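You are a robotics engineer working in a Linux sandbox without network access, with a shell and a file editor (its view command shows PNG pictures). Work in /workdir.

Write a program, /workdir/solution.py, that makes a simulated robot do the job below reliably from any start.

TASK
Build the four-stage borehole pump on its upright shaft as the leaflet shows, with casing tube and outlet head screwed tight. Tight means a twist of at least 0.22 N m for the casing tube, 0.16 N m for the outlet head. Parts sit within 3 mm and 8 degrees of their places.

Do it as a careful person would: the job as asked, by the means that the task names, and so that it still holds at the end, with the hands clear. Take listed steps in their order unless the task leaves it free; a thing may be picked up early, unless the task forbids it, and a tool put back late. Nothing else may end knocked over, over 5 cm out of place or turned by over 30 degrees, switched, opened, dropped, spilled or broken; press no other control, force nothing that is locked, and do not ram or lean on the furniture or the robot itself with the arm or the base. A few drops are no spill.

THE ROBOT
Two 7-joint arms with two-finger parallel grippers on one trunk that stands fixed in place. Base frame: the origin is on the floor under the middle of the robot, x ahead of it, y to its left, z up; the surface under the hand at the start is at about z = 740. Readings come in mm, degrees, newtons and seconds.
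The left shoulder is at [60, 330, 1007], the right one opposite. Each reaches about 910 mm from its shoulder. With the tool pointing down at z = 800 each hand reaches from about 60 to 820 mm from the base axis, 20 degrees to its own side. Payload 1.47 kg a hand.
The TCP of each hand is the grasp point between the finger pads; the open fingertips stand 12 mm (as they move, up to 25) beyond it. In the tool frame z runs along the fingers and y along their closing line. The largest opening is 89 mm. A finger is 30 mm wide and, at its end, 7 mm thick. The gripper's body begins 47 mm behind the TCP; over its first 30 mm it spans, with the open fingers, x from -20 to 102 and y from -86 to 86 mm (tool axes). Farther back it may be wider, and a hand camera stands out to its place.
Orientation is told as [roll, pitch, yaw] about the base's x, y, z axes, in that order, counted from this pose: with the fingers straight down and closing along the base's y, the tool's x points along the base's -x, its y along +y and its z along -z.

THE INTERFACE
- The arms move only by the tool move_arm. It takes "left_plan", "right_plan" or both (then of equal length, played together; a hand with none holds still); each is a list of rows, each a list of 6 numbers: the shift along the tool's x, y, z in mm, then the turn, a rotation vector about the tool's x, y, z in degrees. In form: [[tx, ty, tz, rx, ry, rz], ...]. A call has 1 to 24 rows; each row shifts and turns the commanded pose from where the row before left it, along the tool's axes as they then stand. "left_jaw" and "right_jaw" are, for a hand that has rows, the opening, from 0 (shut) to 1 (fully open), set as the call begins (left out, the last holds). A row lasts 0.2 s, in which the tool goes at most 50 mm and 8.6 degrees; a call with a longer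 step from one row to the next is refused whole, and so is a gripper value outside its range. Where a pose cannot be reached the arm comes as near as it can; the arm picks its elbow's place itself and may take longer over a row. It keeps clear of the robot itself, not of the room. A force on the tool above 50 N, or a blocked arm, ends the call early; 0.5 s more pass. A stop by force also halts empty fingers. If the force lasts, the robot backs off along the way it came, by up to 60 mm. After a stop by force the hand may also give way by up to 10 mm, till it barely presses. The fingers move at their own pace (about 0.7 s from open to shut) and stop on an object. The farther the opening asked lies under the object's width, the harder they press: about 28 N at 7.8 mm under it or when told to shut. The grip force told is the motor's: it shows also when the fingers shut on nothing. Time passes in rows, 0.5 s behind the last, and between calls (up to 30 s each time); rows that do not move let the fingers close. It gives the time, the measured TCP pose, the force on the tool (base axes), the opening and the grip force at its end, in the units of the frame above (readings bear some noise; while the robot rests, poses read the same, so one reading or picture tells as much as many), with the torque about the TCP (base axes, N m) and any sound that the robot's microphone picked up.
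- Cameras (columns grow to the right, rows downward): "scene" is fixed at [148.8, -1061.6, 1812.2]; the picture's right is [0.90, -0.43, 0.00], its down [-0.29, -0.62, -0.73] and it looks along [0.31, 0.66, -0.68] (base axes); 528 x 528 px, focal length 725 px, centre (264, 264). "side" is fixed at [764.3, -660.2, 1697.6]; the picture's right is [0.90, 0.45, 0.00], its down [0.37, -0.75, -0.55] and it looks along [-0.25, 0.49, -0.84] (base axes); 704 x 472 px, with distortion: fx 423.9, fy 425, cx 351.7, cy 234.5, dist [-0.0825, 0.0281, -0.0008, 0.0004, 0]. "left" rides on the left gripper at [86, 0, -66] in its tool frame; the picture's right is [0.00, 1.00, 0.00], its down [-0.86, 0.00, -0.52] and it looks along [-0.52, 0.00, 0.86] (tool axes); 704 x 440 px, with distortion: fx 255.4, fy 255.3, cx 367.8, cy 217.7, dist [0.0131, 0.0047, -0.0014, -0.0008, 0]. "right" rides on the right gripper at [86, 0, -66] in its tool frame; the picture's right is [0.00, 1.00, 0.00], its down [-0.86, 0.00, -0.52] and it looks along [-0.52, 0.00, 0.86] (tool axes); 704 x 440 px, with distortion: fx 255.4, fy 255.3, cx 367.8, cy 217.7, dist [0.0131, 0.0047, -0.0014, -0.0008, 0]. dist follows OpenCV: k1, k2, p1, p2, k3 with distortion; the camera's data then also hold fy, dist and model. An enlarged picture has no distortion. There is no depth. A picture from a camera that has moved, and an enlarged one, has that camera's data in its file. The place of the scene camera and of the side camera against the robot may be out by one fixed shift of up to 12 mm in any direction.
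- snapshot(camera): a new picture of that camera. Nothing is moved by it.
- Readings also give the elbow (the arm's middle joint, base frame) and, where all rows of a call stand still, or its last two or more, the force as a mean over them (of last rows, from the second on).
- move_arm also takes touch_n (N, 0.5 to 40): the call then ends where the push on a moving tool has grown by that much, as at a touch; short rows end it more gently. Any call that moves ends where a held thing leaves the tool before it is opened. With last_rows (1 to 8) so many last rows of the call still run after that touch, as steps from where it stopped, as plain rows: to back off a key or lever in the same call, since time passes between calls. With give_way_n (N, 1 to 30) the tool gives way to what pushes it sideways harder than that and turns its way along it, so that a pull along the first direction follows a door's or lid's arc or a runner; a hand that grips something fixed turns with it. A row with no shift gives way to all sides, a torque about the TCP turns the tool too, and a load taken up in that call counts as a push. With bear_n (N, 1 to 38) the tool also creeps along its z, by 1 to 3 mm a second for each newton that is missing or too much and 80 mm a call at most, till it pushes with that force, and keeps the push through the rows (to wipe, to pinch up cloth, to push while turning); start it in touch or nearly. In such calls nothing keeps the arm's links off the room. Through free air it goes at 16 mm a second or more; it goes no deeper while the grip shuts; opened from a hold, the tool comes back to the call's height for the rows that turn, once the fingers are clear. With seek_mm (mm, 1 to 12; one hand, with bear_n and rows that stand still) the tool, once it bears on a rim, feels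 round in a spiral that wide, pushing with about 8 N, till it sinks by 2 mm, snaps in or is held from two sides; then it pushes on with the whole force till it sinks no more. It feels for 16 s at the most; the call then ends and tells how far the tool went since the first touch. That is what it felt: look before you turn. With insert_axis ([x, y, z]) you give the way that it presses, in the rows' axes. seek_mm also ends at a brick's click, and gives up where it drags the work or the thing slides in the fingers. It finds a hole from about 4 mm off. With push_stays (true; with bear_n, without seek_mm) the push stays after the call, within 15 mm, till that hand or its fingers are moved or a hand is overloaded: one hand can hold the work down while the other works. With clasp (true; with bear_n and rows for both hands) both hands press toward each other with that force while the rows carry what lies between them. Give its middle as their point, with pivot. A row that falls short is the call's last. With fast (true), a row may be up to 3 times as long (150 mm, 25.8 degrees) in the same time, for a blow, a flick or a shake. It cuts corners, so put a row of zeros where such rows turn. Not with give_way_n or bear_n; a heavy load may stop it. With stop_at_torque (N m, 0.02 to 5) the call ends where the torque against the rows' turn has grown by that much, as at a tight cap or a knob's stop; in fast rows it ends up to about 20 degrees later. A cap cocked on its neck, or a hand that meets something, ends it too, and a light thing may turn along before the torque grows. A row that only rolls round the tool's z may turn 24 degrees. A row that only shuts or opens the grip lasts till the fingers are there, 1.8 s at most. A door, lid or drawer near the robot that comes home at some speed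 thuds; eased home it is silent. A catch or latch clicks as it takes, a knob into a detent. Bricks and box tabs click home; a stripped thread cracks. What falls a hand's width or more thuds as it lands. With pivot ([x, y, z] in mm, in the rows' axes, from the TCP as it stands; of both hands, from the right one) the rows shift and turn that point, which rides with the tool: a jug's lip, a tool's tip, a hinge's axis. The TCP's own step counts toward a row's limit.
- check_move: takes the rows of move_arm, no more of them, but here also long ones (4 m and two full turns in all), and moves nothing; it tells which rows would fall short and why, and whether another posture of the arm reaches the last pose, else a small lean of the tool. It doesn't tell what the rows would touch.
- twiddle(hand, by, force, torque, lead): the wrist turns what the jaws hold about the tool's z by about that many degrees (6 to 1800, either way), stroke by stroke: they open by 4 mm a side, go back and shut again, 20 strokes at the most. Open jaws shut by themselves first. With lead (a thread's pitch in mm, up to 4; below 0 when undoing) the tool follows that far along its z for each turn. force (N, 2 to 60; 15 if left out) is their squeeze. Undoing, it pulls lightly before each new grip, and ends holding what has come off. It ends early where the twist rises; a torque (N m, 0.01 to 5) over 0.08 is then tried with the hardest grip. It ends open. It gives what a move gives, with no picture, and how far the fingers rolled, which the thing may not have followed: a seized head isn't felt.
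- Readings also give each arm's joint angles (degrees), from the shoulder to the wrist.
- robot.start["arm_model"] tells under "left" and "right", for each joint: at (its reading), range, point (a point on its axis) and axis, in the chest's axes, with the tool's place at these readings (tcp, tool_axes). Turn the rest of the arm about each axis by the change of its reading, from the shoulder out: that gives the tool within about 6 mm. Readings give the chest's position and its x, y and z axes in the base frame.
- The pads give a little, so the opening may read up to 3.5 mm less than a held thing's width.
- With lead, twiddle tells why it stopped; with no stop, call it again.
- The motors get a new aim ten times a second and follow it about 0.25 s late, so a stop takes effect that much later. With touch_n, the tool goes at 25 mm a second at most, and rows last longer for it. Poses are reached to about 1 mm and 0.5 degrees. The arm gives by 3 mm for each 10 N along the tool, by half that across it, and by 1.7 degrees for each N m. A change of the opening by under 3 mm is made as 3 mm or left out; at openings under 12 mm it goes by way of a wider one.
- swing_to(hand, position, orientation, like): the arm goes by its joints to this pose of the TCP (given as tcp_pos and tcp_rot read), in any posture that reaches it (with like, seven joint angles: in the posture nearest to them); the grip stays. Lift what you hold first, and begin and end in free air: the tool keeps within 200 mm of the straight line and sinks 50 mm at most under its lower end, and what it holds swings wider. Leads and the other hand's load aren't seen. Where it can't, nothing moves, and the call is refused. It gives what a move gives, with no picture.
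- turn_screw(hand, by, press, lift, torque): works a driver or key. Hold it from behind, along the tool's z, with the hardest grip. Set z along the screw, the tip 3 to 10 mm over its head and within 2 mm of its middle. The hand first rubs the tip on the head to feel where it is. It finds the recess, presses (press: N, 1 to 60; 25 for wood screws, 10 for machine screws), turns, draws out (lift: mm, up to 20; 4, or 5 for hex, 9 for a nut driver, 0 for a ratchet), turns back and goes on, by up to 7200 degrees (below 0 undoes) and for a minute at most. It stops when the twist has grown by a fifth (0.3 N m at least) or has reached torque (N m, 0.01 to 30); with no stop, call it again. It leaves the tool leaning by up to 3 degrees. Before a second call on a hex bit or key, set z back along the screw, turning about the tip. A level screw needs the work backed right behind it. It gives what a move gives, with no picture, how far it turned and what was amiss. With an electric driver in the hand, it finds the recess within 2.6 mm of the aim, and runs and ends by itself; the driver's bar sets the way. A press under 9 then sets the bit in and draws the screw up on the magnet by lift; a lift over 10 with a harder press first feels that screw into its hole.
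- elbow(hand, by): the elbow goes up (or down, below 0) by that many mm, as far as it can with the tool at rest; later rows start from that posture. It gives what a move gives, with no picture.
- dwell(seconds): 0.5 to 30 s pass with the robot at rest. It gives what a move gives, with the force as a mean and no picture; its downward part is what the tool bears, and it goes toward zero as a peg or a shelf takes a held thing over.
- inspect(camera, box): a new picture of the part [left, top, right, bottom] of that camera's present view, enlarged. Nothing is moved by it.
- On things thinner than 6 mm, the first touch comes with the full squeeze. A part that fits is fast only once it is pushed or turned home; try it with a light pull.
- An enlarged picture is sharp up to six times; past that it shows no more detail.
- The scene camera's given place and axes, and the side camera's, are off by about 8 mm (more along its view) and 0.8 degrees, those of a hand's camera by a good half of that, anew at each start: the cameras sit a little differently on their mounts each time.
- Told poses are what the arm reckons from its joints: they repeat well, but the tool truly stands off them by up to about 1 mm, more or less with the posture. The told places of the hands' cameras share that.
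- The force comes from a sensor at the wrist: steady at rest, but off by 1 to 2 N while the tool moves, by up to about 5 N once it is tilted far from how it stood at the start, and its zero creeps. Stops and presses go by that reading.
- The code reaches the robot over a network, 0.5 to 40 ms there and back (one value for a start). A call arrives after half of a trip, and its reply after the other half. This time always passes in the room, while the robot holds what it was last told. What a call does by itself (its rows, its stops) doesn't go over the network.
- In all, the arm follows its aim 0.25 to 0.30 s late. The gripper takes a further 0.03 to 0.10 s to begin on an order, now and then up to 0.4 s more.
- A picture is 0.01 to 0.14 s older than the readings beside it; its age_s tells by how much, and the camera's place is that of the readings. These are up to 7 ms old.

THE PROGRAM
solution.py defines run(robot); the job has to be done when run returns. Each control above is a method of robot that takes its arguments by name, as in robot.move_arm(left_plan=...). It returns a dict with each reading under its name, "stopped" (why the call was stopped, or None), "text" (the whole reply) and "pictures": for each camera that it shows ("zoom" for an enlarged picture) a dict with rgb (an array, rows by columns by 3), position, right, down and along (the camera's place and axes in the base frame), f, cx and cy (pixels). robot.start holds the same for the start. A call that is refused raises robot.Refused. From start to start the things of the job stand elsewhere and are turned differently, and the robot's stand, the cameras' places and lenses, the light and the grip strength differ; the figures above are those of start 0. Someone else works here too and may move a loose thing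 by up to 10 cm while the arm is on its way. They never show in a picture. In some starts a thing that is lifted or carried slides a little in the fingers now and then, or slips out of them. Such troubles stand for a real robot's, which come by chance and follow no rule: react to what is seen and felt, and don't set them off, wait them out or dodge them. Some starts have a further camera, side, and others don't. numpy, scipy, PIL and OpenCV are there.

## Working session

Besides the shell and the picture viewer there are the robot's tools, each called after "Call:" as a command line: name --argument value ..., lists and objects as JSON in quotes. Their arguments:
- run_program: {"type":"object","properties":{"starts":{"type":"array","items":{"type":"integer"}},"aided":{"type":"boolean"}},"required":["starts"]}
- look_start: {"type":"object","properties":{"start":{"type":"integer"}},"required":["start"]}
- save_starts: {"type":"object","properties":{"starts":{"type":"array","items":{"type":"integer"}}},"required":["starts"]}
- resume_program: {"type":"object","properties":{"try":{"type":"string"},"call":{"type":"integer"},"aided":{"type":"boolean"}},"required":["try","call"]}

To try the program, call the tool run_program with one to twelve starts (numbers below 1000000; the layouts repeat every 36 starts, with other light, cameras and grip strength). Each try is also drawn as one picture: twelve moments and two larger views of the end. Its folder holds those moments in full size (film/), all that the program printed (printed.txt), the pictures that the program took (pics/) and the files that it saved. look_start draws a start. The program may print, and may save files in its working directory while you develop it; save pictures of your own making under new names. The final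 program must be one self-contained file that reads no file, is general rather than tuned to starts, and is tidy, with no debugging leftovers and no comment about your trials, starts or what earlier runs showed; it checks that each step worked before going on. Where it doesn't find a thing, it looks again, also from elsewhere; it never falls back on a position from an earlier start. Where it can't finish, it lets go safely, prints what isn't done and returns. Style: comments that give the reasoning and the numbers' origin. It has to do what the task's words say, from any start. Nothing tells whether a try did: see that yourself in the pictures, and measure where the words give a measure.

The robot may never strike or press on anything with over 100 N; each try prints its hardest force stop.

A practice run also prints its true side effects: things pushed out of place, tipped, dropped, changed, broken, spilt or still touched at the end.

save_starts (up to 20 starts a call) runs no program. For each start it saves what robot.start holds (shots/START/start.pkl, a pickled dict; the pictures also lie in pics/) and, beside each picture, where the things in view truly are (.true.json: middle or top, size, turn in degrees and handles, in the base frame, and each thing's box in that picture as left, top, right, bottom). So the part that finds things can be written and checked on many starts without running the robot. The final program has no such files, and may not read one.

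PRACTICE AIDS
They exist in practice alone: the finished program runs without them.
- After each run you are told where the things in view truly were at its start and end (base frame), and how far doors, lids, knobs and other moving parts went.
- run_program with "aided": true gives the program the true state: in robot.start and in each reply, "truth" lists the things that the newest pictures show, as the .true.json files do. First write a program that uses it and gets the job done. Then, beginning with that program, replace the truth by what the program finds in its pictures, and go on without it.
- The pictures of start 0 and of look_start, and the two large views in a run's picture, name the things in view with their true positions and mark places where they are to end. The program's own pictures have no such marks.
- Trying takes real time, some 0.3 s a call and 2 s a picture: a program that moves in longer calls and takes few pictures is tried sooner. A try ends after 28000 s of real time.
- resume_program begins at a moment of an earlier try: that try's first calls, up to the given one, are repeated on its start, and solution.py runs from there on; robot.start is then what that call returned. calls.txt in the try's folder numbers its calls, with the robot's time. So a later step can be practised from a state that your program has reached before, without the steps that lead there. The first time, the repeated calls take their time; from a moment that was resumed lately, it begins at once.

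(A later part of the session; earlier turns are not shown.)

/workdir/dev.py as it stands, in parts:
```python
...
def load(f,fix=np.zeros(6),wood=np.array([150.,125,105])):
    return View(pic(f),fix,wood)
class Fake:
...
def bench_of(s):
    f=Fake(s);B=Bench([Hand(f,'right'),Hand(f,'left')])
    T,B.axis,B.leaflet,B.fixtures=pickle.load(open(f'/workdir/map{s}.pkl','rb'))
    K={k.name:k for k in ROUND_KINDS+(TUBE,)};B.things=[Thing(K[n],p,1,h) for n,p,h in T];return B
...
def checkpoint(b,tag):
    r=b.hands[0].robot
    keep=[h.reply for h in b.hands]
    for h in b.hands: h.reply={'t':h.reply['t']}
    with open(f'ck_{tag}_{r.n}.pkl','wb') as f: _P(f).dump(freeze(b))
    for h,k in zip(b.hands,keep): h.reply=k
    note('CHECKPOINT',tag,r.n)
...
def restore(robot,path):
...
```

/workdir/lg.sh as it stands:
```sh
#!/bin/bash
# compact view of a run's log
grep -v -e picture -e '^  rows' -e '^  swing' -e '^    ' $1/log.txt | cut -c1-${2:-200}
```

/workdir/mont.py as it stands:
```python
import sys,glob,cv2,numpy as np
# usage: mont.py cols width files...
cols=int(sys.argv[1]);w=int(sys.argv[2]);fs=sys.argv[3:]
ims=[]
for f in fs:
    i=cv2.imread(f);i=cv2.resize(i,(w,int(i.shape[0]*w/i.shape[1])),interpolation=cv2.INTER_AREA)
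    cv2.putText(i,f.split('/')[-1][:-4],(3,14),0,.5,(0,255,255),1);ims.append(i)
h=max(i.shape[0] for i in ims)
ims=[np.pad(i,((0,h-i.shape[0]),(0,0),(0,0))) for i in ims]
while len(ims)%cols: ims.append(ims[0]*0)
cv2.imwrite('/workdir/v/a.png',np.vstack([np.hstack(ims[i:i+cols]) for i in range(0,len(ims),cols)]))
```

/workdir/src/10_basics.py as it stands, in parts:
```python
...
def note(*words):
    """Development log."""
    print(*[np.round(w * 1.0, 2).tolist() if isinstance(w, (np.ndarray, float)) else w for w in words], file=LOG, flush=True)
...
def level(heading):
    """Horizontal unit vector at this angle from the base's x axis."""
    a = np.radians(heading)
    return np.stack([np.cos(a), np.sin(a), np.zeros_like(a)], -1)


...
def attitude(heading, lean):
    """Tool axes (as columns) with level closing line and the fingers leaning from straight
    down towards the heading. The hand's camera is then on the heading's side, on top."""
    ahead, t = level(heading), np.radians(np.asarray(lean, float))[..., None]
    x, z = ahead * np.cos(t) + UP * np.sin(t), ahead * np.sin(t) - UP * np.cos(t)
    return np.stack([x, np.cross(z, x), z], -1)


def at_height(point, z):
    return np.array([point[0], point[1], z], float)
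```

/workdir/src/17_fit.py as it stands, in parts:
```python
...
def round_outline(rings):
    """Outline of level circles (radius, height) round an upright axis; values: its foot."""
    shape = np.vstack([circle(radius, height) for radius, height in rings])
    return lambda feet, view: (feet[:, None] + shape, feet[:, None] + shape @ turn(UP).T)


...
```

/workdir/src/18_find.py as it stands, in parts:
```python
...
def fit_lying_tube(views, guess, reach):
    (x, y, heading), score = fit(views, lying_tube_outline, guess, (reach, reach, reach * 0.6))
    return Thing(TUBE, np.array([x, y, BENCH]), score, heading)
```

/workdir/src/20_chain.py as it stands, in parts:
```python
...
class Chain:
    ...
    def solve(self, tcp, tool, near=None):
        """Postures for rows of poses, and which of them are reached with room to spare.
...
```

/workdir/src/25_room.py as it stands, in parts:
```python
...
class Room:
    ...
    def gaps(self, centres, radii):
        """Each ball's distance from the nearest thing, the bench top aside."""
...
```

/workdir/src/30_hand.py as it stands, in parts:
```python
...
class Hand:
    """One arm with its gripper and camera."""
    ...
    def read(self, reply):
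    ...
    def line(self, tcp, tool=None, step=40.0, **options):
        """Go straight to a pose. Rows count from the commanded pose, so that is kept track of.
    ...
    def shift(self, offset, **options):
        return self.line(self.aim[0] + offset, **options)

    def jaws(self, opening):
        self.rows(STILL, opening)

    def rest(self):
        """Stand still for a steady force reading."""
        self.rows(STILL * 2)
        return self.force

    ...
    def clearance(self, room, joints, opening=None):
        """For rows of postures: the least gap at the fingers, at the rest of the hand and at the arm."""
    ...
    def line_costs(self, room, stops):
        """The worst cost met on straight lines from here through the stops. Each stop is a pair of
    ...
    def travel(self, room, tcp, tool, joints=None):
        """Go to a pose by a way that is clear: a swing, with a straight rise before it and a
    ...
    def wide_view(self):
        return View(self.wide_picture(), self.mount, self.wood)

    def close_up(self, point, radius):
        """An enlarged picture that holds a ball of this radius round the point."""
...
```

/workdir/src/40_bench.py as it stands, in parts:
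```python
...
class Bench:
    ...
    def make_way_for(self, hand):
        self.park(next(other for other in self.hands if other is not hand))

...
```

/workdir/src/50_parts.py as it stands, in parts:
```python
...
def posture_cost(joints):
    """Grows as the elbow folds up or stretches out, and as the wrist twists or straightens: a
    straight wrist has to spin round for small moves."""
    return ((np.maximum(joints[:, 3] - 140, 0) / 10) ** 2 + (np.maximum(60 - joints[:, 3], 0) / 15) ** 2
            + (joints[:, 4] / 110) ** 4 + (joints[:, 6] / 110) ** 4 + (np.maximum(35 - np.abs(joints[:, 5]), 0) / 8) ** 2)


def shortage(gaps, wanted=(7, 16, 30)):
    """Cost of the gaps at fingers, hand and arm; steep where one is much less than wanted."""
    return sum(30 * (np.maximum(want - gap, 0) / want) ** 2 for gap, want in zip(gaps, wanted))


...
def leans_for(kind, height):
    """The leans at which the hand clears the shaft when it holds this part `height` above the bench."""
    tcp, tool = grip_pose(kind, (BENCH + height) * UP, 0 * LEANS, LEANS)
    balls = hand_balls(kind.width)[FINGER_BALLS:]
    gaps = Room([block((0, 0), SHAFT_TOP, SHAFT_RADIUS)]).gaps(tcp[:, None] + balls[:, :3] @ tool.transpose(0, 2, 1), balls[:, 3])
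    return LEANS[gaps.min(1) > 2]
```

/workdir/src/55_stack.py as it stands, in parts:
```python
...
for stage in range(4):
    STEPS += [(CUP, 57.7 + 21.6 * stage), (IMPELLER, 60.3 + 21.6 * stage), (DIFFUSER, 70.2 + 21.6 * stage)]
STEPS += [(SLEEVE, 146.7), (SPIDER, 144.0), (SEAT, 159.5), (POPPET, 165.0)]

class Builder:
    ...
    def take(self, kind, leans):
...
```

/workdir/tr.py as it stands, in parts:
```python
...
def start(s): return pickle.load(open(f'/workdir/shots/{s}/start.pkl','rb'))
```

```bash
cd /workdir; cat > /tmp/b.py <<'E'
exec(open('dev.py').read())
CA=np.column_stack([[0,1.,0],np.cross(CAMERA_LOOK,[0,1.,0]),CAMERA_LOOK])
for d in ('runs/019_start0','runs/020_start0'):
    pics=sorted(glob.glob(d+'/pics/*.png'));k=0
    for l in open(d+'/log.txt'):
        if l.startswith('  rows'):
            m=re.search(r'tcp (\[.*?\]) err (\[.*?\])',l);tcp,err=np.array(eval(m[1])),np.array(eval(m[2]));last='rows'
        if l.startswith('  swing'):
            m=re.search(r'tcp (\[.*?\])',l);tcp=np.array(eval(m[1]));err=tcp*0;last='swing'
        if l.startswith('  picture'):
            j=json.load(open(pics[k][:-4]+'.json'));k+=1
            A=np.array([j['right'],j['down'],j['along']]).T;T=A@CA.T
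            c=np.array(j['position'])-T@CAMERA_ON_TOOL
            print(pics[k-1][-12:-9],last,l.split()[1],'cam-read',c-tcp,'read-aim',err,'cam-aim',c-tcp+err, 'lean',np.degrees(np.arcsin(T[2,0])).round(2),'roll',np.degrees(T[2,1]).round(2),j.get('age_s'))
E
python /tmp/b.py | head -44
```

```text
035 swing left cam-read [-90.44 172.99  98.11] read-aim [ 0. -0.  0.] cam-aim [-90.44 172.99  98.11] lean 16.13 roll 0.18 0.035
039 rows left cam-read [  1.2   -1.78 164.79] read-aim [-0.24 -0.13 -0.42] cam-aim [  0.96  -1.91 164.37] lean 44.36 roll -0.06 0.047
042 rows left cam-read [ -58.22   45.66 -171.72] read-aim [ 0.29 -0.46  0.1 ] cam-aim [ -57.93   45.2  -171.62] lean 44.03 roll -0.02 0.024
047 rows left cam-read [ 0.89 -1.46  0.19] read-aim [ 0.29 -0.46  0.1 ] cam-aim [ 1.18 -1.92  0.29] lean 44.0 roll 0.0 0.046
048 rows left cam-read [-32.47   5.87   8.18] read-aim [ 0.18  0.22 -0.6 ] cam-aim [-32.29   6.09   7.58] lean 44.02 roll -0.02 0.046
066 swing left cam-read [-201.13 -205.7     0.64] read-aim [0. 0. 0.] cam-aim [-201.13 -205.7     0.64] lean 44.19 roll -0.13 0.033
070 rows left cam-read [ -0.86   0.48 175.09] read-aim [ 0.34 -0.28 -0.44] cam-aim [ -0.52   0.2  174.65] lean 50.03 roll -0.1 0.046
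073 rows left cam-read [ 219.04  191.46 -172.32] read-aim [-0.3   0.21  0.18] cam-aim [ 218.74  191.67 -172.14] lean 50.14 roll -0.12 0.043
078 rows left cam-read [ 0.48 -0.97  0.39] read-aim [-0.3   0.21  0.18] cam-aim [ 0.18 -0.76  0.57] lean 50.11 roll 0.03 0.027
079 rows left cam-read [-11.7    6.05  -2.01] read-aim [ 0.32 -0.36 -0.4 ] cam-aim [-11.38   5.69  -2.41] lean 50.12 roll 0.02 0.025
097 rows left cam-read [ -80.15 -221.19   -0.19] read-aim [ 0.14 -0.3   0.1 ] cam-aim [ -80.01 -221.49   -0.09] lean 49.84 roll 0.12 0.038
103 rows left cam-read [  0.82  -2.47 174.76] read-aim [ 0.04  0.24 -0.16] cam-aim [  0.86  -2.23 174.6 ] lean 44.09 roll -0.04 0.05
106 rows left cam-read [ 102.14  199.38 -171.81] read-aim [ 0.76  0.74 -0.1 ] cam-aim [ 102.9   200.12 -171.91] lean 43.99 roll -0.05 0.023
112 rows left cam-read [ 0.11 -1.86  0.69] read-aim [ 0.76  0.74 -0.1 ] cam-aim [ 0.87 -1.12  0.59] lean 44.0 roll -0.07 0.05
113 rows left cam-read [-33.76  21.97 113.88] read-aim [0.2 0.2 0.2] cam-aim [-33.56  22.17 114.08] lean 44.02 roll -0.1 0.047
127 rows left cam-read [   7.1    -5.9  -115.31] read-aim [0.25 0.61 0.2 ] cam-aim [   7.35   -5.29 -115.11] lean 43.98 roll -0.02 0.027
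132 swing left cam-read [194.44 173.26   0.7 ] read-aim [ 0. -0.  0.] cam-aim [194.44 173.26   0.7 ] lean 43.97 roll -0.06 0.038
135 rows left cam-read [ -1.21  -0.13 165.73] read-aim [ 0.31 -0.43  0.12] cam-aim [ -0.9   -0.56 165.85] lean 44.2 roll -0.1 0.048
139 rows left cam-read [   1.07   -2.43 -165.14] read-aim [-0.09  0.57  0.2 ] cam-aim [   0.98   -1.86 -164.94] lean 44.07 roll -0.01 0.042
142 rows left cam-read [-222.49 -204.22   -5.81] read-aim [-0.05 -0.69 -0.88] cam-aim [-222.54 -204.91   -6.69] lean 43.96 roll -0.03 0.027
144 rows left cam-read [ 0.53 -1.44  0.42] read-aim [-0.05 -0.69 -0.88] cam-aim [ 0.48 -2.13 -0.46] lean 43.88 roll 0.05 0.03
145 rows left cam-read [ 18.32  28.86 111.52] read-aim [ 0.  -0.1  0. ] cam-aim [ 18.32  28.76 111.52] lean 43.88 roll 0.05 0.05
159 rows left cam-read [  -2.78   -8.42 -104.07] read-aim [-0.84  0.1  -0.4 ] cam-aim [  -3.62   -8.32 -104.47] lean 43.87 roll 0.06 0.025
163 rows left cam-read [165.67  42.94   0.33] read-aim [-0.11  0.    0.  ] cam-aim [165.56  42.94   0.33] lean 43.83 roll 0.05 0.023
169 rows left cam-read [ -0.14  -0.43 175.73] read-aim [ 0.09  0.07 -0.86] cam-aim [ -0.05  -0.36 174.87] lean 43.85 roll -0.04 0.042
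172 rows left cam-read [-117.13  -59.6  -171.67] read-aim [-0.49  0.29  0.33] cam-aim [-117.62  -59.31 -171.34] lean 43.85 roll -0.06 0.023
177 rows left cam-read [ 0.68 -1.58  0.67] read-aim [-0.49  0.29  0.33] cam-aim [ 0.19 -1.29  1.  ] lean 44.08 roll 0.17 0.049
178 rows left cam-read [-32.72  19.87 101.87] read-aim [-0.5  0.7  0.1] cam-aim [-33.22  20.57 101.97] lean 44.06 roll 0.13 0.049
191 rows left cam-read [   6.67   -4.29 -103.73] read-aim [ 0.25 -0.3  -0.5 ] cam-aim [   6.92   -4.59 -104.23] lean 44.07 roll 0.17 0.024
197 swing left cam-read [-106.74 -310.64    0.63] read-aim [0. 0. 0.] cam-aim [-106.74 -310.64    0.63] lean 43.85 roll -0.72 0.033
201 rows left cam-read [  0.03  -6.47 173.72] read-aim [0.6  0.25 0.74] cam-aim [  0.63  -6.22 174.46] lean 43.87 roll -0.23 0.028
204 rows left cam-read [ 130.38  293.7  -171.67] read-aim [1.01 0.72 0.09] cam-aim [ 131.39  294.42 -171.58] lean 44.19 roll -0.03 0.024
209 rows left cam-read [ 1.51 -0.67  0.34] read-aim [1.01 0.72 0.09] cam-aim [2.52 0.05 0.43] lean 43.8 roll -0.09 0.044
210 rows left cam-read [-28.51  27.4   93.23] read-aim [0.1 0.  0. ] cam-aim [-28.41  27.4   93.23] lean 43.83 roll -0.03 0.044
223 rows left cam-read [  7.04  -6.15 -93.4 ] read-aim [-0.05 -0.07  0.1 ] cam-aim [  6.99  -6.22 -93.3 ] lean 44.33 roll -0.04 0.024
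227 swing right cam-read [-119.16  142.12    0.64] read-aim [ 0. -0.  0.] cam-aim [-119.16  142.12    0.64] lean 44.15 roll -0.01 0.035
232 rows right cam-read [  0.95  -0.14 165.26] read-aim [-0.08 -0.69  0.32] cam-aim [  0.87  -0.83 165.58] lean 44.07 roll -0.01 0.038
235 rows right cam-read [   1.22   -0.79 -164.9 ] read-aim [-0.78  0.51 -0.4 ] cam-aim [   0.44   -0.28 -165.3 ] lean 43.95 roll -0.06 0.05
238 rows right cam-read [ 133.36 -168.96   -7.7 ] read-aim [ 0.45 -0.28 -0.37] cam-aim [ 133.81 -169.24   -8.07] lean 43.96 roll -0.01 0.047
241 rows right cam-read [ 0.58 -0.01 -0.19] read-aim [ 0.45 -0.28 -0.37] cam-aim [ 1.03 -0.29 -0.56] lean 43.91 roll 0.12 0.038
242 rows right cam-read [-18.72  29.09  89.4 ] read-aim [ 0.1 -0.2  0. ] cam-aim [-18.62  28.89  89.4 ] lean 43.92 roll 0.12 0.048
254 rows right cam-read [  4.84  -6.34 -82.58] read-aim [ 0.43 -0.42  0.  ] cam-aim [  5.27  -6.76 -82.58] lean 43.86 roll -0.1 0.039
259 rows right cam-read [  6.87 119.42  -0.37] read-aim [0.71 0.19 0.2 ] cam-aim [  7.58 119.61  -0.17] lean 43.85 roll -0.14 0.028
264 rows right cam-read [  0.98   1.26 174.1 ] read-aim [ 0.28 -0.67  0.44] cam-aim [  1.26   0.59 174.54] lean 43.92 roll 0.02 0.022
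```

```bash
cd /workdir; sed -i "s/;k=0/;k=1/" /tmp/b.py; sed -i "s/,'read-aim',err,'cam-aim',c-tcp+err, 'lean'.*/,'cam-aim',c-tcp+err,tcp.round(),round(bearing(T[:,0])))/" /tmp/b.py; python /tmp/b.py | awk 'NR%2==1' | head -30; python - <<'E'
exec(open('/workdir/dev.py').read())
for n in range(20):
    f=Fake(n)
    print(n,[(np.array(h.camera['position'])-h.tcp-h.tool@CAMERA_ON_TOOL).round(1).tolist() for h in (Hand(f,'left'),Hand(f,'right'))],f.start['chest position'],np.round(f.start['chest axes'][0],4),np.round(f.start['chest axes'][2],4))
E
```

```text
039 swing left cam-read [ 0.4  -1.28  0.19] cam-aim [ 0.4  -1.28  0.19] [461.  -3. 945.] -23
047 rows left cam-read [ 0.89 -1.46  0.19] cam-aim [ 1.18 -1.92  0.29] [519. -49. 953.] -13
066 rows left cam-read [ 0.77 -1.4   0.64] cam-aim [ 0.95 -1.18  0.04] [552. -56. 944.] -13
073 rows left cam-read [ 0.44 -1.14  0.18] cam-aim [ 0.78 -1.42 -0.26] [756. 147. 770.] -15
079 rows left cam-read [ 0.7  -0.75  0.49] cam-aim [ 0.4  -0.54  0.67] [537. -46. 942.] -25
103 rows left cam-read [ 0.72 -1.37  0.46] cam-aim [ 0.86 -1.67  0.56] [630. 167. 945.] -15
112 rows left cam-read [ 0.11 -1.86  0.69] cam-aim [ 0.87 -1.12  0.59] [529. -32. 943.] -35
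127 rows left cam-read [ 0.6  -0.9   0.39] cam-aim [ 0.8  -0.7   0.59] [562. -57. 830.] -35
135 swing left cam-read [ 0.59 -1.73  0.43] cam-aim [ 0.59 -1.73  0.43] [ 362. -226.  945.] -60
142 rows left cam-read [ 0.41 -1.42  0.19] cam-aim [ 0.32 -0.85  0.39] [ 364. -227.  945.] -60
145 rows left cam-read [ 0.52 -1.44  0.32] cam-aim [ 0.47 -2.13 -0.56] [587. -24. 951.] -120
163 rows left cam-read [ 0.57 -1.36  0.73] cam-aim [-0.27 -1.26  0.33] [572. -47. 945.] -120
172 rows left cam-read [ 0.77 -1.1   0.53] cam-aim [ 0.86 -1.03 -0.33] [408. -92. 770.] -53
178 rows left cam-read [ 0.88 -1.13  0.37] cam-aim [ 0.39 -0.84  0.7 ] [526. -34. 942.] -33
195 rows left cam-read [ 0.75 -1.39  0.37] cam-aim [ 1.   -1.69 -0.13] [553. -51. 944.] -32
204 rows left cam-read [ 0.58 -1.2   0.53] cam-aim [ 1.18 -0.95  1.27] [660. 264. 772.] -8
210 rows left cam-read [2.59 0.8  0.53] cam-aim [3.6  1.52 0.62] [530. -30. 944.] -38
227 rows left cam-read [ 0.64 -1.38  0.44] cam-aim [ 0.59 -1.45  0.54] [555. -52. 945.] -38
235 rows right cam-read [0.52 0.41 0.  ] cam-aim [ 0.44 -0.28  0.32] [ 674. -195.  780.] 15
241 rows right cam-read [ 0.58 -0.01 -0.19] cam-aim [ 1.03 -0.29 -0.56] [541. -25. 952.] -55
254 rows right cam-read [ 0.54 -0.04 -0.08] cam-aim [ 0.64 -0.24 -0.08] [560. -54. 862.] -52
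264 rows right cam-read [ 0.48  0.46 -0.2 ] cam-aim [1.19 0.65 0.  ] [ 550. -167.  945.] 37
272 rows right cam-read [ 0.64  0.56 -0.19] cam-aim [1.14 0.55 0.19] [535. -93. 943.] 48
286 rows right cam-read [ 0.69  0.44 -0.03] cam-aim [ 0.29 -0.66 -0.03] [560. -65. 863.] 48
293 swing right cam-read [ 0.49  0.41 -0.03] cam-aim [ 0.49  0.41 -0.03] [336. 132. 945.] 60
301 rows right cam-read [1.94 0.26 0.86] cam-aim [-0.4  -1.2   2.69] [523. -84. 944.] 30
315 rows right cam-read [ 0.53  0.23 -0.03] cam-aim [ 0.53  0.23 -0.03] [557. -65. 874.] 30
0 [[-0.1, -1.2, 0.0], [0.2, 0.1, -0.4]] [0.2, 0.2, 1007.0] [ 1. -0.  0.] [0. 0. 1.]
1 [[1.2, 0.8, 0.0], [-0.9, 0.5, -0.5]] [-0.3, 0.1, 1006.9] [1. 0. 0.] [0. 0. 1.]
2 [[-0.7, 1.9, 0.4], [-0.9, -0.4, -0.3]] [0.2, -0.1, 1006.9] [ 1. -0.  0.] [0. 0. 1.]
3 [[-1.3, 1.8, 0.2], [-1.4, -0.3, -0.4]] [0.1, -0.1, 1007.0] [ 1. -0.  0.] [0. 0. 1.]
4 [[-1.2, -1.4, 0.3], [0.2, -0.1, -0.5]] [0.0, -0.1, 1006.9] [1. 0. 0.] [0. 0. 1.]
5 [[0.4, -1.3, 0.3], [0.2, 0.4, -0.3]] [0.1, 0.1, 1007.1] [ 1. -0.  0.] [0. 0. 1.]
6 [[0.6, -0.5, 0.1], [-0.1, 0.1, -0.3]] [0.0, -0.0, 1006.9] [ 1. -0.  0.] [0. 0. 1.]
7 [[1.2, 0.7, 0.1], [-0.9, 0.5, -0.6]] [-0.1, 0.1, 1007.0] [ 1. -0.  0.] [0. 0. 1.]
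8 [[-2.3, 0.4, 0.2], [-0.8, -0.3, -0.5]] [-0.0, -0.0, 1007.1] [ 1. -0.  0.] [0. 0. 1.]
9 [[-1.2, 1.7, 0.1], [-0.9, -0.5, -0.5]] [-0.1, -0.0, 1007.1] [ 1. -0.  0.] [0. 0. 1.]
10 [[-1.8, -0.1, 0.2], [-0.4, -0.2, -0.2]] [0.2, -0.1, 1006.9] [ 1. -0.  0.] [0. 0. 1.]
11 [[-1.7, -0.8, 0.1], [0.0, -0.5, -0.2]] [-0.0, 0.1, 1006.9] [ 1. -0.  0.] [0. 0. 1.]
12 [[-0.9, 0.5, -3.4], [-0.8, -0.6, -0.4]] [-0.1, 0.0, 1007.0] [ 1. -0.  0.] [0. 0. 1.]
13 [[-1.4, -0.6, 0.1], [-0.2, -0.4, 0.0]] [0.2, -0.1, 1007.0] [ 1. -0.  0.] [0. 0. 1.]
14 [[-0.8, -1.9, 0.1], [0.2, 0.1, -0.5]] [-0.1, -0.0, 1006.9] [ 1. -0.  0.] [0. 0. 1.]
15 [[-1.2, -1.1, 0.2], [0.2, -0.2, -0.3]] [-0.1, 0.2, 1007.0] [ 1. -0.  0.] [0. 0. 1.]
16 [[0.3, 1.3, 0.2], [-1.0, 0.2, -0.3]] [-0.1, -0.0, 1007.2] [ 1. -0.  0.] [0. 0. 1.]
17 [[-0.5, -1.6, -0.7], [0.1, -0.4, -0.6]] [0.2, -0.1, 1007.1] [1. 0. 0.] [0. 0. 1.]
18 [[-0.5, 1.7, 0.3], [-0.7, -0.2, -0.4]] [0.1, -0.1, 1006.9] [ 1. -0.  0.] [0. 0. 1.]
19 [[-1.0, 1.5, 0.0], [-1.1, 0.1, 0.0]] [0.0, 0.1, 1006.9] [ 1. -0.  0.] [0. 0. 1.]
```

```bash
cd /workdir; cat > solution.py <<'E'
exec(open('/workdir/dev.py').read())
def run(robot):
    b=restore(robot,'/workdir/runs/020_start0/ck_8_*')
    for i,(kind,height) in list(enumerate(STEPS))[8:]:
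        checkpoint(b,i)
        b.put(b.take(kind,leans_for(kind,height)),kind,height)
    checkpoint(b,18)
E
ls runs/020_start0/ck*
```

```text
runs/020_start0/ck_5_167.pkl
runs/020_start0/ck_6_194.pkl
runs/020_start0/ck_7_223.pkl
runs/020_start0/ck_8_252.pkl
```

Call:
resume_program --try "020_start0" --call 252

```text
start 0: the program ran to its end; ended at 588 s after 260 calls; force stops 0; side effects: none; picture: runs/022_start0/film.png
truly, at the start (base frame, mm): strainer ring middle [465.0, -4.0, 753.0], turned -54.0 degrees; thrust spacer middle [765.0, 145.0, 746.0], turned -2.0 degrees; stage cup middle [673.0, -111.0, 748.0], turned 96.0 degrees; stage impeller middle [682.0, -193.0, 750.0], turned 100.0 degrees; stage diffuser middle [410.0, -97.0, 746.0], turned 165.0 degrees; stage cup middle [636.0, 167.0, 748.0], turned -103.0 degrees; stage impeller middle [660.0, -33.0, 750.0], turned 37.0 degrees; stage diffuser middle [787.0, -406.0, 746.0], turned -4.0 degrees; stage cup middle [337.0, 139.0, 748.0], turned 57.0 degrees; stage impeller middle [500.0, -272.0, 750.0], turned 70.0 degrees; stage diffuser middle [770.0, -204.0, 746.0], turned 54.0 degrees; stage cup middle [665.0, 263.0, 748.0], turned -99.0 degrees; stage impeller middle [367.0, -234.0, 750.0], turned 150.0 degrees; stage diffuser middle [554.0, -164.0, 746.0], turned -37.0 degrees; bearing sleeve middle [457.0, 83.0, 745.0], turned -76.0 degrees; bearing spider middle [718.0, 349.0, 749.0], turned -159.0 degrees
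truly, at the end (base frame, mm): strainer ring middle [565.0, -60.0, 775.0], turned -42.0 degrees; stage cup middle [565.0, -60.0, 849.0], turned 96.0 degrees; stage impeller middle [565.0, -60.0, 833.0], turned 27.0 degrees; stage diffuser middle [565.0, -60.0, 816.0], turned -176.0 degrees; stage cup middle [565.0, -60.0, 805.0], turned -123.0 degrees; stage impeller middle [565.0, -60.0, 877.0], turned 30.0 degrees; stage diffuser middle [565.0, -60.0, 860.0], turned 26.0 degrees; stage cup middle [566.0, -60.0, 871.0], turned 26.0 degrees; stage impeller middle [565.0, -60.0, 855.0], turned 90.0 degrees; stage diffuser middle [565.0, -60.0, 882.0], turned 64.0 degrees; stage cup middle [566.0, -60.0, 827.0], turned -129.0 degrees; stage impeller middle [565.0, -60.0, 811.0], turned 90.0 degrees; stage diffuser middle [565.0, -60.0, 838.0], turned -26.0 degrees; bearing sleeve middle [565.0, -60.0, 893.0], turned -98.0 degrees; bearing spider middle [566.0, -59.0, 894.0], turned 172.0 degrees; valve seat middle [566.0, -60.0, 907.0], turned -162.0 degrees
```

```bash
cd /workdir; ./lg.sh runs/022_start0 150 | grep -v -e "down 1[24]7" -e CHECK -e "at grasp" | awk '/down/{l=$0;next} {if(l)print l;l="";print}'; python mont.py 4 352 $(ls runs/022_start0/pics/*.png | tail -20) && echo ok
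```

```text
TAKE stage cup [673.06, -110.55, 740.0] right 82.5 44.0 70 1.07
  heading 82.5 2.11 [-13.0, 22.0, 33.0, 119.0, 54.0, 36.0, -110.0]
  held [0.04, -0.3, -0.33] 0.7 [-17.27, 0.08, 26.58]
  tip right [565.17, -59.42, 897.0] -30.0 0.94
  down 94.9 [0.17, -0.05, 101.07] [1.7, -0.5, 3.9]
  held [-0.19, -0.07, 0.11] 0.77 [-17.27, -0.1, 26.44]
PUT stage cup 100.9 101.18 [-11.0, 21.0, 31.0, 119.0, 55.0, 36.0, -110.0]
  placed [0.15, -0.11, 100.16] 0.87
TAKE stage impeller [500.5, -272.15, 740.0] left 0.0 44.0 32.5 0.54
  held [-0.22, -1.26, -0.11] 0.36 [-21.48, 1.26, 34.74]
  bore [-0.02, 0.06, 21.0] 10.0 0.62
  heading 20.0 1.6 [75.0, 32.0, -32.0, 103.0, -41.0, 39.0, 100.0]
  held [-0.52, 0.26, -0.67] 0.4 [-22.23, 0.84, 34.94]
  bore [0.01, -0.02, 21.0] -30.37 0.83
  tip left [566.31, -60.35, 897.0] 30.37 0.96
  down 97.5 [0.27, 0.11, 103.09] [-0.6, 0.0, 0.2]
  held [-0.22, -0.85, 1.11] 0.32 [-21.83, 1.55, 33.79]
  bore [-0.86, 1.2, 21.0] -25.93 0.53
PUT stage impeller 103.5 104.2 [74.0, 33.0, -31.0, 102.0, -40.0, 41.0, 100.0]
  placed [0.15, -0.26, 104.64] 0.72
TAKE stage diffuser [787.65, -404.43, 740.0] right -60.0 44.0 70 0.59
  heading -30.0 2.63 [55.0, 19.0, -16.0, 116.0, -57.0, 44.0, 113.0]
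  held [0.48, 0.96, -0.56] 0.87 [-17.09, -1.08, 27.52]
  tip right [565.57, -59.57, 897.0] 30.0 0.98
  down 107.4 [-0.22, 0.79, 113.65] [-2.7, -1.7, 3.3]
  held [0.04, 0.0, 0.11] 0.86 [-16.99, -1.09, 27.46]
PUT stage diffuser 113.4 113.76 [55.0, 19.0, -16.0, 116.0, -57.0, 45.0, 112.0]
  placed [-0.07, 0.56, 114.73] 0.9
TAKE stage cup [339.5, 138.12, 740.0] right 82.5 50.0 70 1.39
  heading 52.5 1.21 [15.0, 23.0, -8.0, 125.0, -77.0, -36.0, 44.0]
  held [-0.74, 0.07, 0.11] 0.66 [-17.53, -0.63, 25.76]
  tip right [565.02, -59.46, 897.0] -29.63 0.97
  down 116.5 [0.28, 0.05, 122.94] [1.2, -1.2, 3.4]
  held [0.59, -0.11, 0.0] 0.87 [-17.36, -0.09, 25.97]
PUT stage cup 122.5 122.94 [15.0, 23.0, -9.0, 125.0, -77.0, -37.0, 44.0]
  placed [0.59, 0.22, 123.54] 0.89
TAKE stage impeller [660.09, -32.92, 740.0] left -90.0 44.0 32.5 0.77
  held [0.78, -0.37, -0.89] 0.37 [-21.77, -0.78, 35.4]
  bore [-0.02, -0.04, 21.0] -23.33 0.71
  heading -96.3 1.39 [0.0, 30.0, 31.0, 102.0, 40.0, 43.0, -99.0]
  held [0.22, 0.26, 0.0] 0.43 [-21.97, -0.97, 35.21]
  bore [-0.11, -0.01, 21.0] -29.26 0.84
  tip left [565.87, -61.13, 897.0] -29.63 0.97
  down 119.1 [0.33, -0.16, 125.11] [-0.7, 0.3, -0.1]
  held [-0.33, -0.22, 0.89] 0.37 [-21.17, -0.66, 34.75]
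  bore [0.01, 0.02, 21.0] 30.74 0.56
PUT stage impeller 125.1 126.0 [1.0, 31.0, 30.0, 101.0, 40.0, 44.0, -99.0]
  placed [0.3, -0.26, 126.19] 0.82
TAKE stage diffuser [768.71, -203.77, 740.0] right 67.5 44.0 70 0.68
  heading 77.5 1.83 [-17.0, 16.0, 38.0, 121.0, 55.0, 34.0, -103.0]
  held [-0.15, 0.15, -0.33] 0.9 [-17.17, -0.18, 26.96]
  tip right [565.06, -59.46, 897.0] 30.0 0.91
  down 129.0 [0.22, -0.39, 135.68] [1.5, -0.4, 3.7]
  held [0.3, -0.15, -0.33] 0.9 [-17.46, 0.14, 27.15]
PUT stage diffuser 135.0 135.34 [-18.0, 16.0, 39.0, 121.0, 54.0, 34.0, -103.0]
  placed [0.7, -0.59, 135.59] 0.92
TAKE bearing sleeve [457.72, 82.96, 740.0] right 22.5 50.0 32 1.52
  heading 2.5 1.67 [59.0, 21.0, -10.0, 122.0, 90.0, -31.0, -53.0]
  held [-0.07, 0.41, 1.33] 0.82 [-14.36, -0.41, 26.64]
  tip right [565.28, -59.79, 897.0] -30.0 0.88
  down 140.7 [0.27, 0.21, 148.71] [-0.5, -1.9, 2.5]
  held [-0.04, 0.63, -10.67] 0.66 [-22.56, -1.08, 33.46]
PUT bearing sleeve 146.7 138.04 [60.0, 21.0, -11.0, 122.0, 90.0, -31.0, -52.0]
  placed [0.11, 0.22, 149.66] 0.91
TAKE bearing spider [718.88, 349.1, 740.0] left -60.0 44.0 70 1.01
  heading -90.0 1.46 [-6.0, 29.0, 39.0, 106.0, 37.0, 35.0, -92.0]
  held [0.59, 0.0, -0.78] 0.79 [-17.55, -0.59, 27.94]
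  tip left [565.5, -61.31, 897.0] -30.0 0.9
  down 138.0 [0.07, 0.43, 144.31] [-0.3, 0.1, -0.1]
  held [-0.3, 0.26, -0.44] 0.82 [-18.05, -0.3, 28.08]
PUT bearing spider 144.0 143.87 [-6.0, 29.0, 40.0, 106.0, 37.0, 35.0, -91.0]
  placed [0.04, 0.63, 143.6] 0.84
TAKE valve seat [720.26, 42.15, 740.0] right -30.0 44.0 70 0.56
  heading -20.0 1.76 [63.0, 11.0, -26.0, 121.0, -57.0, 38.0, 102.0]
  held [0.89, 0.3, -0.89] 0.72 [-16.48, -0.58, 28.12]
  tip right [565.69, -59.64, 897.0] 30.0 0.92
  down 153.5 [0.62, 0.03, 160.12] [-0.6, -1.8, -0.5]
  held [-0.3, 0.3, -0.11] 0.81 [-16.83, -0.76, 27.93]
PUT valve seat 159.5 160.01 [64.0, 11.0, -27.0, 121.0, -57.0, 38.0, 102.0]
  placed [0.26, 0.59, 160.24] 0.83
TAKE poppet [466.04, 177.31, 740.0] right -7.5 44.0 28 1.05
  heading -17.5 1.51 [71.0, 10.0, -35.0, 122.0, -56.0, 36.0, 98.0]
  held [-0.74, 0.96, -3.89] 0.5 [-25.56, -0.71, 37.0]
  down 159.0 [0.22, 0.69, 160.43] [0.1, -1.3, 2.7]
PUT poppet 165.0 160.43 [69.0, 10.0, -33.0, 122.0, -56.0, 36.0, 98.0]
  placed [0.44, 0.07, 163.32] 0.94
ok
```

View /workdir/v/a.png

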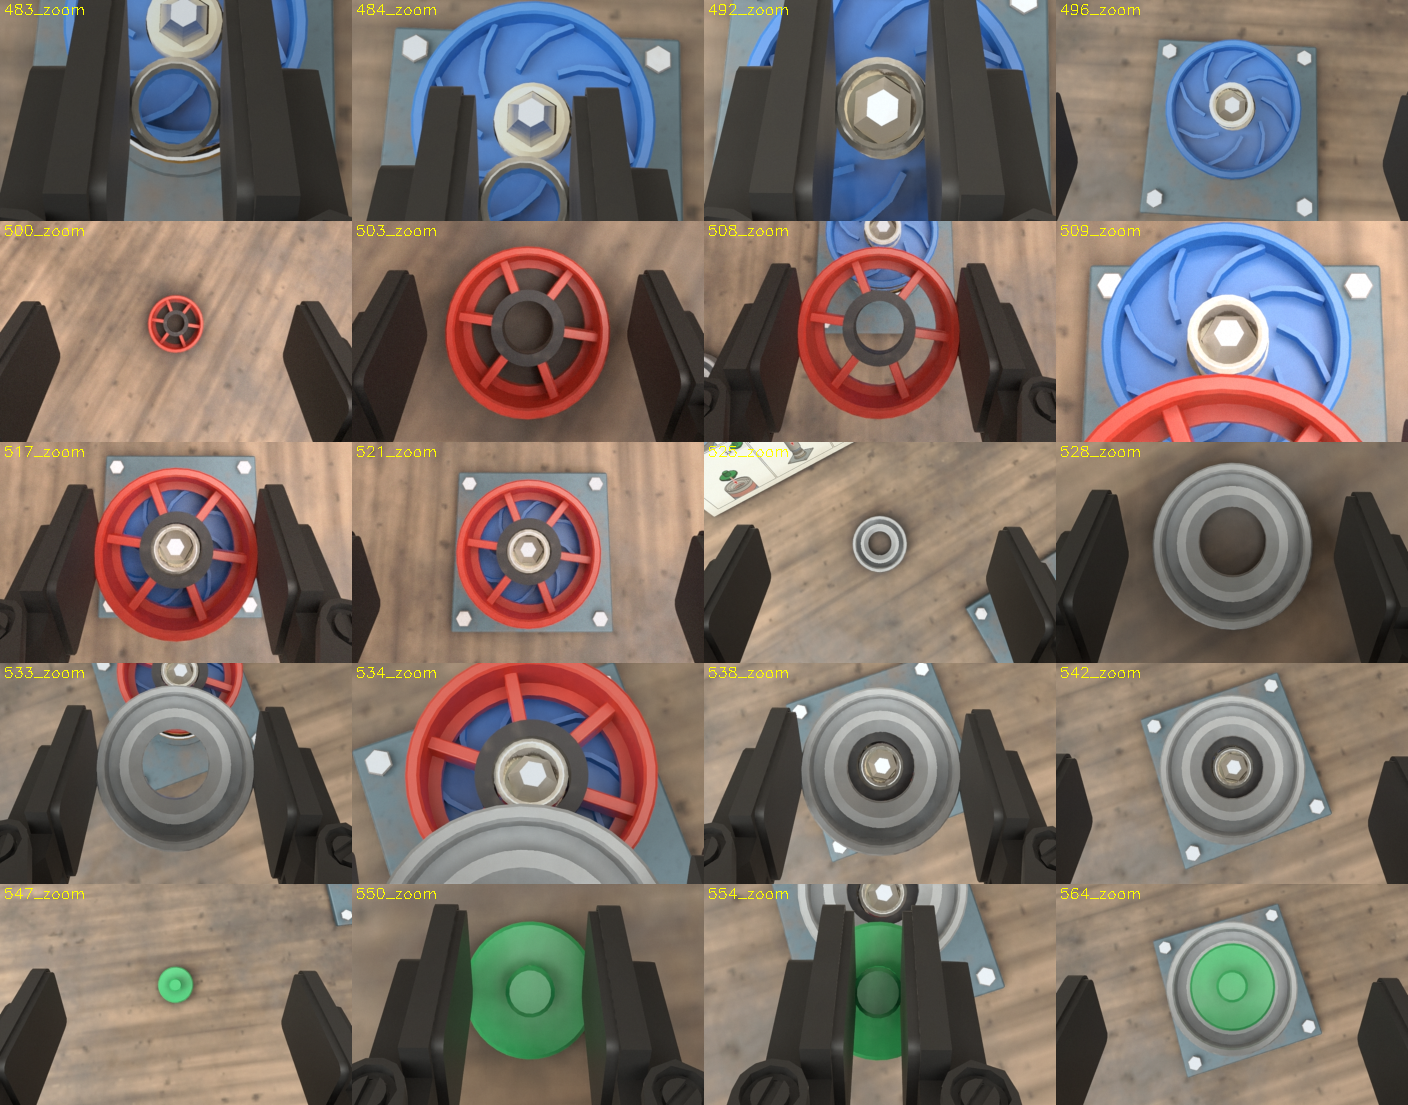

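```bash
cd /workdir; python - <<'E'
s=open('src/55_stack.py').read()
s=s.replace("(CUP, 57.7 + 21.6 * stage), (IMPELLER, 60.3 + 21.6 * stage), (DIFFUSER, 70.2 + 21.6 * stage)","(CUP, 57.2 + 22 * stage), (IMPELLER, 60.0 + 22 * stage), (DIFFUSER, 69.8 + 22 * stage)")
s=s.replace("(SLEEVE, 146.7), (SPIDER, 144.0), (SEAT, 159.5), (POPPET, 165.0)","(SLEEVE, 148.3), (SPIDER, 144.5), (SEAT, 160.3), (POPPET, 164.0)")
open('src/55_stack.py','w').write(s)
E
cat > exp_tube.py <<'E'
def tube_plans(bench,tube):
    out=[]
    room=bench.room(without=tube)
    spots=np.array([[x,y,BENCH] for x in range(420,720,30) for y in range(-450,-100,30)],float)
    spots=spots[room.gaps(spots+UP,0)>90]
    spot=min(spots,key=lambda s:np.linalg.norm(s-tube.foot))
    for hand in bench.hands:
        for heading in (tube.heading,tube.heading+180):
            for lean,s,d in ((-25,1,45),(-12,1,45),(0,1,35),(30,-1,35),(45,-1,25)):
                tool=attitude(heading,lean)
                tcp=tube.foot+(TUBE_RADIUS+4)*UP+s*(TUBE_LENGTH/2-d)*level(heading)
                j,ok=hand.chain.solve(tcp,tool)
                if not ok[0]: continue
                c0=(posture_cost(j)+shortage(hand.clearance(room,j,75),(7,16,30)))[0]
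                turns=np.arange(-120.,121,20)
                tools=attitude(heading+turns,lean+90*s+0*turns)
                held=(tube.foot+TUBE_RADIUS*UP-s*TUBE_LENGTH/2*level(heading)-tcp)@tool
                ends=spot-tools@held
                keep=hand.aim,hand.joints
                hand.aim,hand.joints=(tcp,tool),j[0]
                n=len(turns)
                c=hand.line_costs(room,[(np.tile(at_height(tcp,950),(n,1)),np.tile(tool,(n,1,1))),(ends+90*UP,tools),(ends,tools)])
                hand.aim,hand.joints=keep
                k=c.argmin()
                out.append((c0+c[k],hand,heading,lean,s,tcp,tool,j[0],ends[k],tools[k],turns[k],spot,hand.foreseen[k]))
    return sorted(out,key=lambda o:o[0])
E
cat > /tmp/b.py <<'E'
exec(open('dev.py').read());exec(open('exp_tube.py').read())
for s in (0,2,3,5,6,9,11,13):
    B=bench_of(s);B.things=[t for t in B.things if t.kind in (TUBE,HEAD)];B.stack_top=186
    tube=[t for t in B.things if t.kind is TUBE][0];t0=time.time()
    P=tube_plans(B,tube);print(s,tube.foot,round(tube.heading),P[0][11],round(time.time()-t0))
    for p in P[:3]: print('   ',round(p[0],1),p[1].name,round(p[2]),p[3],p[4],p[10],p[7].round(),p[12].round())
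E
python /tmp/b.py
```

```text
0 [ 550.35 -446.77  740.  ] 55 [ 540. -420.  740.] 2
    2.9 right 55 30 -1 -20.0 [ -39.   23.   14.  126.   45.   36. -120.] [  1.  57.   6.  62. -33. 115. -27.]
    4.9 right 235 30 -1 0.0 [  8.  37. -10. 100. -21.  63. 137.] [-18.  21. -16. 127.  77.  69.  36.]
    6.0 right 55 -12 1 60.0 [ -5.  28.  -3. 113. -13.  46. -53.] [ -37.   70.   13.   52.   34.  122. -140.]
2 [ 609.15 -305.29  740.  ] 135 [ 600. -300.  740.] 3
    4.3 right 315 -12 1 -60.0 [-4. 39.  2. 94.  8. 56. 38.] [ 35.  68. -17.  59. -41. 108. 133.]
    4.6 right 315 -25 1 -60.0 [-8. 47.  4. 80. 13. 73. 34.] [ 33.  57. -15.  70. -36.  98. 135.]
    4.8 right 315 0 1 -60.0 [  1.  34.  -1. 103.   1.  43.  45.] [ 36.  77. -20.  50. -46. 117. 129.]
3 [ 584.   -292.62  740.  ] 47 [ 570. -300.  740.] 2
    5.6 right 47 45 -1 -80.0 [ -16.   21.    7.  133.   93.   34. -142.] [ -9.  51.   4.  64.  17. 105.  27.]
    6.1 right 47 -12 1 60.0 [ 10.  35.  -2. 100.  -8.  55. -33.] [ -28.   57.   11.   79.   47.  102. -141.]
    7.5 right 227 30 -1 0.0 [ 18.  50.  -7.  76. -11.  80. 150.] [  0.  14. -13. 136. 102.  52.  35.]
5 [ 618.92 -350.04  740.  ] 144 [ 630. -360.  740.] 2
    3.9 right 324 -25 1 120.0 [-10.  54.   3.  68.   9.  81.  25.] [ -44.   50.   26.   89.   43.   74. -130.]
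    4.5 right 324 -12 1 -60.0 [-7. 42.  2. 87.  6. 61. 27.] [ 33.  60. -18.  76. -50.  92. 134.]
    4.7 right 324 0 1 -60.0 [-3. 37. -1. 99.  1. 44. 31.] [ 34.  67. -20.  70. -55. 100. 134.]
6 [ 467.54 -468.45  740.  ] 107 [ 480. -450.  740.] 3
    4.5 right 287 30 -1 40.0 [ -2.  10.  -6. 145. -67.  28. 127.] [-16.  56. -10.  63.  16. 121.   7.]
    6.6 right 107 30 -1 -100.0 [ -38.   30.    7.  111.   18.   64. -149.] [ -5.  54.  -4.  66. -12. 118. -16.]
    6.7 right 287 45 -1 60.0 [  8.  13.  -5. 145. -80.  43. 148.] [ -3.  42. -17.  81.   6. 103.  -8.]
9 [ 729.09 -251.37  740.  ] -179 [ 690. -240.  740.] 1
    16.5 right 1 45 -1 -80.0 [ 16.  40.  -6. 123.  11. -27.   1.] [  4.  53. -18.  66.  56.  88.  54.]
    31.3 right 1 30 -1 100.0 [ 14.  37.  -7. 114.  -1.  -1.  10.] [ 33.  55. -11.  69. -49.  81. -56.]
    1004.0 right 1 0 1 0.0 [ 6. 64. -0. 49.  0. 66.  6.] [ 34.  65. -24. 115.  21. -80.  20.]
11 [441.49 -92.05 740.  ] 119 [ 450. -120.  740.] 4
    3.9 right 119 30 -1 -120.0 [   7.   21.   10.  127.   37.   46. -132.] [ 20.  53.  -4.  68.  20. 117.  17.]
    4.1 left 299 -12 1 100.0 [ 50.  46.  -1.  81.  -2.  65. -11.] [ 88.  61. -24.  75. -49.  86. 131.]
    4.2 right 299 30 -1 60.0 [ 57.  23. -10. 123. -33.  49. 134.] [ 21.  53.  -6.  68.  21. 117.  16.]
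13 [ 740.34 -444.61  740.  ] 62 [ 690. -420.  740.] 2
    1.3 right 62 30 -1 20.0 [-30.  54.  14.  75.  24.  51. -99.] [ 18.  58. -13.  65. -46.  84. -57.]
    2.1 right 62 45 -1 20.0 [ -38.   58.   20.   74.   36.   55. -112.] [ 11.  49.  -7.  72. -40.  76. -61.]
    3.6 right 242 -25 1 20.0 [-24.  53.   9.  74.  23.  52.  85.] [ 21.  63. -18.  63. -44.  85. 124.]
```

```bash
cd /workdir; ls runs/022_start0/ck_18*; cat > solution.py <<'E'
exec(open('/workdir/dev.py').read());exec(open('/workdir/exp_tube.py').read())
def run(robot):
    b=restore(robot,'/workdir/runs/022_start0/ck_18_*')
    bench=b.bench
    tube=[t for t in bench.things if t.kind is TUBE][0]
    c,hand,heading,lean,s,tcp,tool,j,end,tool1,tn,spot,_=tube_plans(bench,tube)[0]
    note('PLAN',c,hand.name,heading,lean,s,tn,spot)
    bench.make_way_for(hand)
    hand.jaws(FULL_OPENING)
    up=at_height(tcp,900)
    assert hand.travel(bench.room(),up,tool,hand.chain.solve(up,tool,j)[0][0])
    v=hand.close_up(tube.foot+30*UP,100)
    t2=fit_lying_tube([v],(*tube.foot[:2],tube.heading),10);note('tube',t2.foot-tube.foot,t2.heading-tube.heading,t2.score)
    hand.line(tcp+60*UP,opening=80)
    assert hand.line(tcp,touch_n=5)
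    v=hand.close_up(tube.foot+30*UP,100)
    t2=fit_lying_tube([v],(*tube.foot[:2],tube.heading),10);note('tube',t2.foot-tube.foot,t2.heading-tube.heading,t2.score)
    f0=hand.rest()
    hand.jaws(0)
    hand.line(at_height(tcp,950));note('weight',hand.rest()-f0,hand.torque,hand.opening)
    hand.wide_view()
    hand.line(end+90*UP,tool1);note('j',hand.joints,hand.rest()-f0)
    hand.wide_view()
    hand.line(end+15*UP)
    hand.line(end-10*UP,touch_n=6);note('stood',hand.tcp-end,hand.rest()-f0)
    hand.wide_view()
    hand.jaws(FULL_OPENING)
    hand.shift(-60*hand.tool[:,2])
    hand.line(at_height(hand.aim[0],1000))
    tube.foot,tube.heading=spot,None
    checkpoint(b,19)
    T=attitude(-20,44)
    hand.travel(bench.room(),at_height(spot,1000),T)
    v=hand.close_up(spot+100*UP,60)
    note('standing',fit([v],round_outline(TUBE.rings),spot,(9,9,9)))
E
```

```text
runs/022_start0/ck_18_512.pkl
```

Call:
resume_program --try "022_start0" --call 512

```text
start 0: the program ran to its end; ended at 623 s after 25 calls; force stops 0; side effects: none; picture: runs/023_start0/film.png
truly, at the start (base frame, mm): strainer ring middle [465.0, -4.0, 753.0], turned -54.0 degrees; thrust spacer middle [765.0, 145.0, 746.0], turned -2.0 degrees; stage cup middle [673.0, -111.0, 748.0], turned 96.0 degrees; stage impeller middle [682.0, -193.0, 750.0], turned 100.0 degrees; stage diffuser middle [410.0, -97.0, 746.0], turned 165.0 degrees; stage cup middle [636.0, 167.0, 748.0], turned -103.0 degrees; stage impeller middle [660.0, -33.0, 750.0], turned 37.0 degrees; stage diffuser middle [787.0, -406.0, 746.0], turned -4.0 degrees; stage cup middle [337.0, 139.0, 748.0], turned 57.0 degrees; stage impeller middle [500.0, -272.0, 750.0], turned 70.0 degrees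; stage diffuser middle [770.0, -204.0, 746.0], turned 54.0 degrees; stage cup middle [665.0, 263.0, 748.0], turned -99.0 degrees; stage impeller middle [367.0, -234.0, 750.0], turned 150.0 degrees; stage diffuser middle [554.0, -164.0, 746.0], turned -37.0 degrees; bearing sleeve middle [457.0, 83.0, 745.0], turned -76.0 degrees; bearing spider middle [718.0, 349.0, 749.0], turned -159.0 degrees
truly, at the end (base frame, mm): strainer ring middle [565.0, -60.0, 775.0], turned -42.0 degrees; stage cup middle [566.0, -60.0, 849.0], turned 95.0 degrees; stage impeller middle [565.0, -60.0, 833.0], turned 27.0 degrees; stage diffuser middle [565.0, -60.0, 816.0], turned -176.0 degrees; stage cup middle [565.0, -60.0, 805.0], turned -123.0 degrees; stage impeller middle [565.0, -60.0, 877.0], turned 30.0 degrees; stage diffuser middle [566.0, -60.0, 860.0], turned 26.0 degrees; stage cup middle [566.0, -60.0, 871.0], turned 27.0 degrees; stage impeller middle [565.0, -60.0, 855.0], turned 90.0 degrees; stage diffuser middle [566.0, -60.0, 882.0], turned 64.0 degrees; stage cup middle [565.0, -60.0, 827.0], turned -129.0 degrees; stage diffuser middle [565.0, -60.0, 838.0], turned -26.0 degrees; bearing sleeve middle [566.0, -60.0, 893.0], turned -96.0 degrees; bearing spider middle [566.0, -60.0, 894.0], turned 172.0 degrees; valve seat middle [567.0, -60.0, 907.0], turned -162.0 degrees; valve poppet middle [567.0, -61.0, 915.0], turned -9.0 degrees
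```

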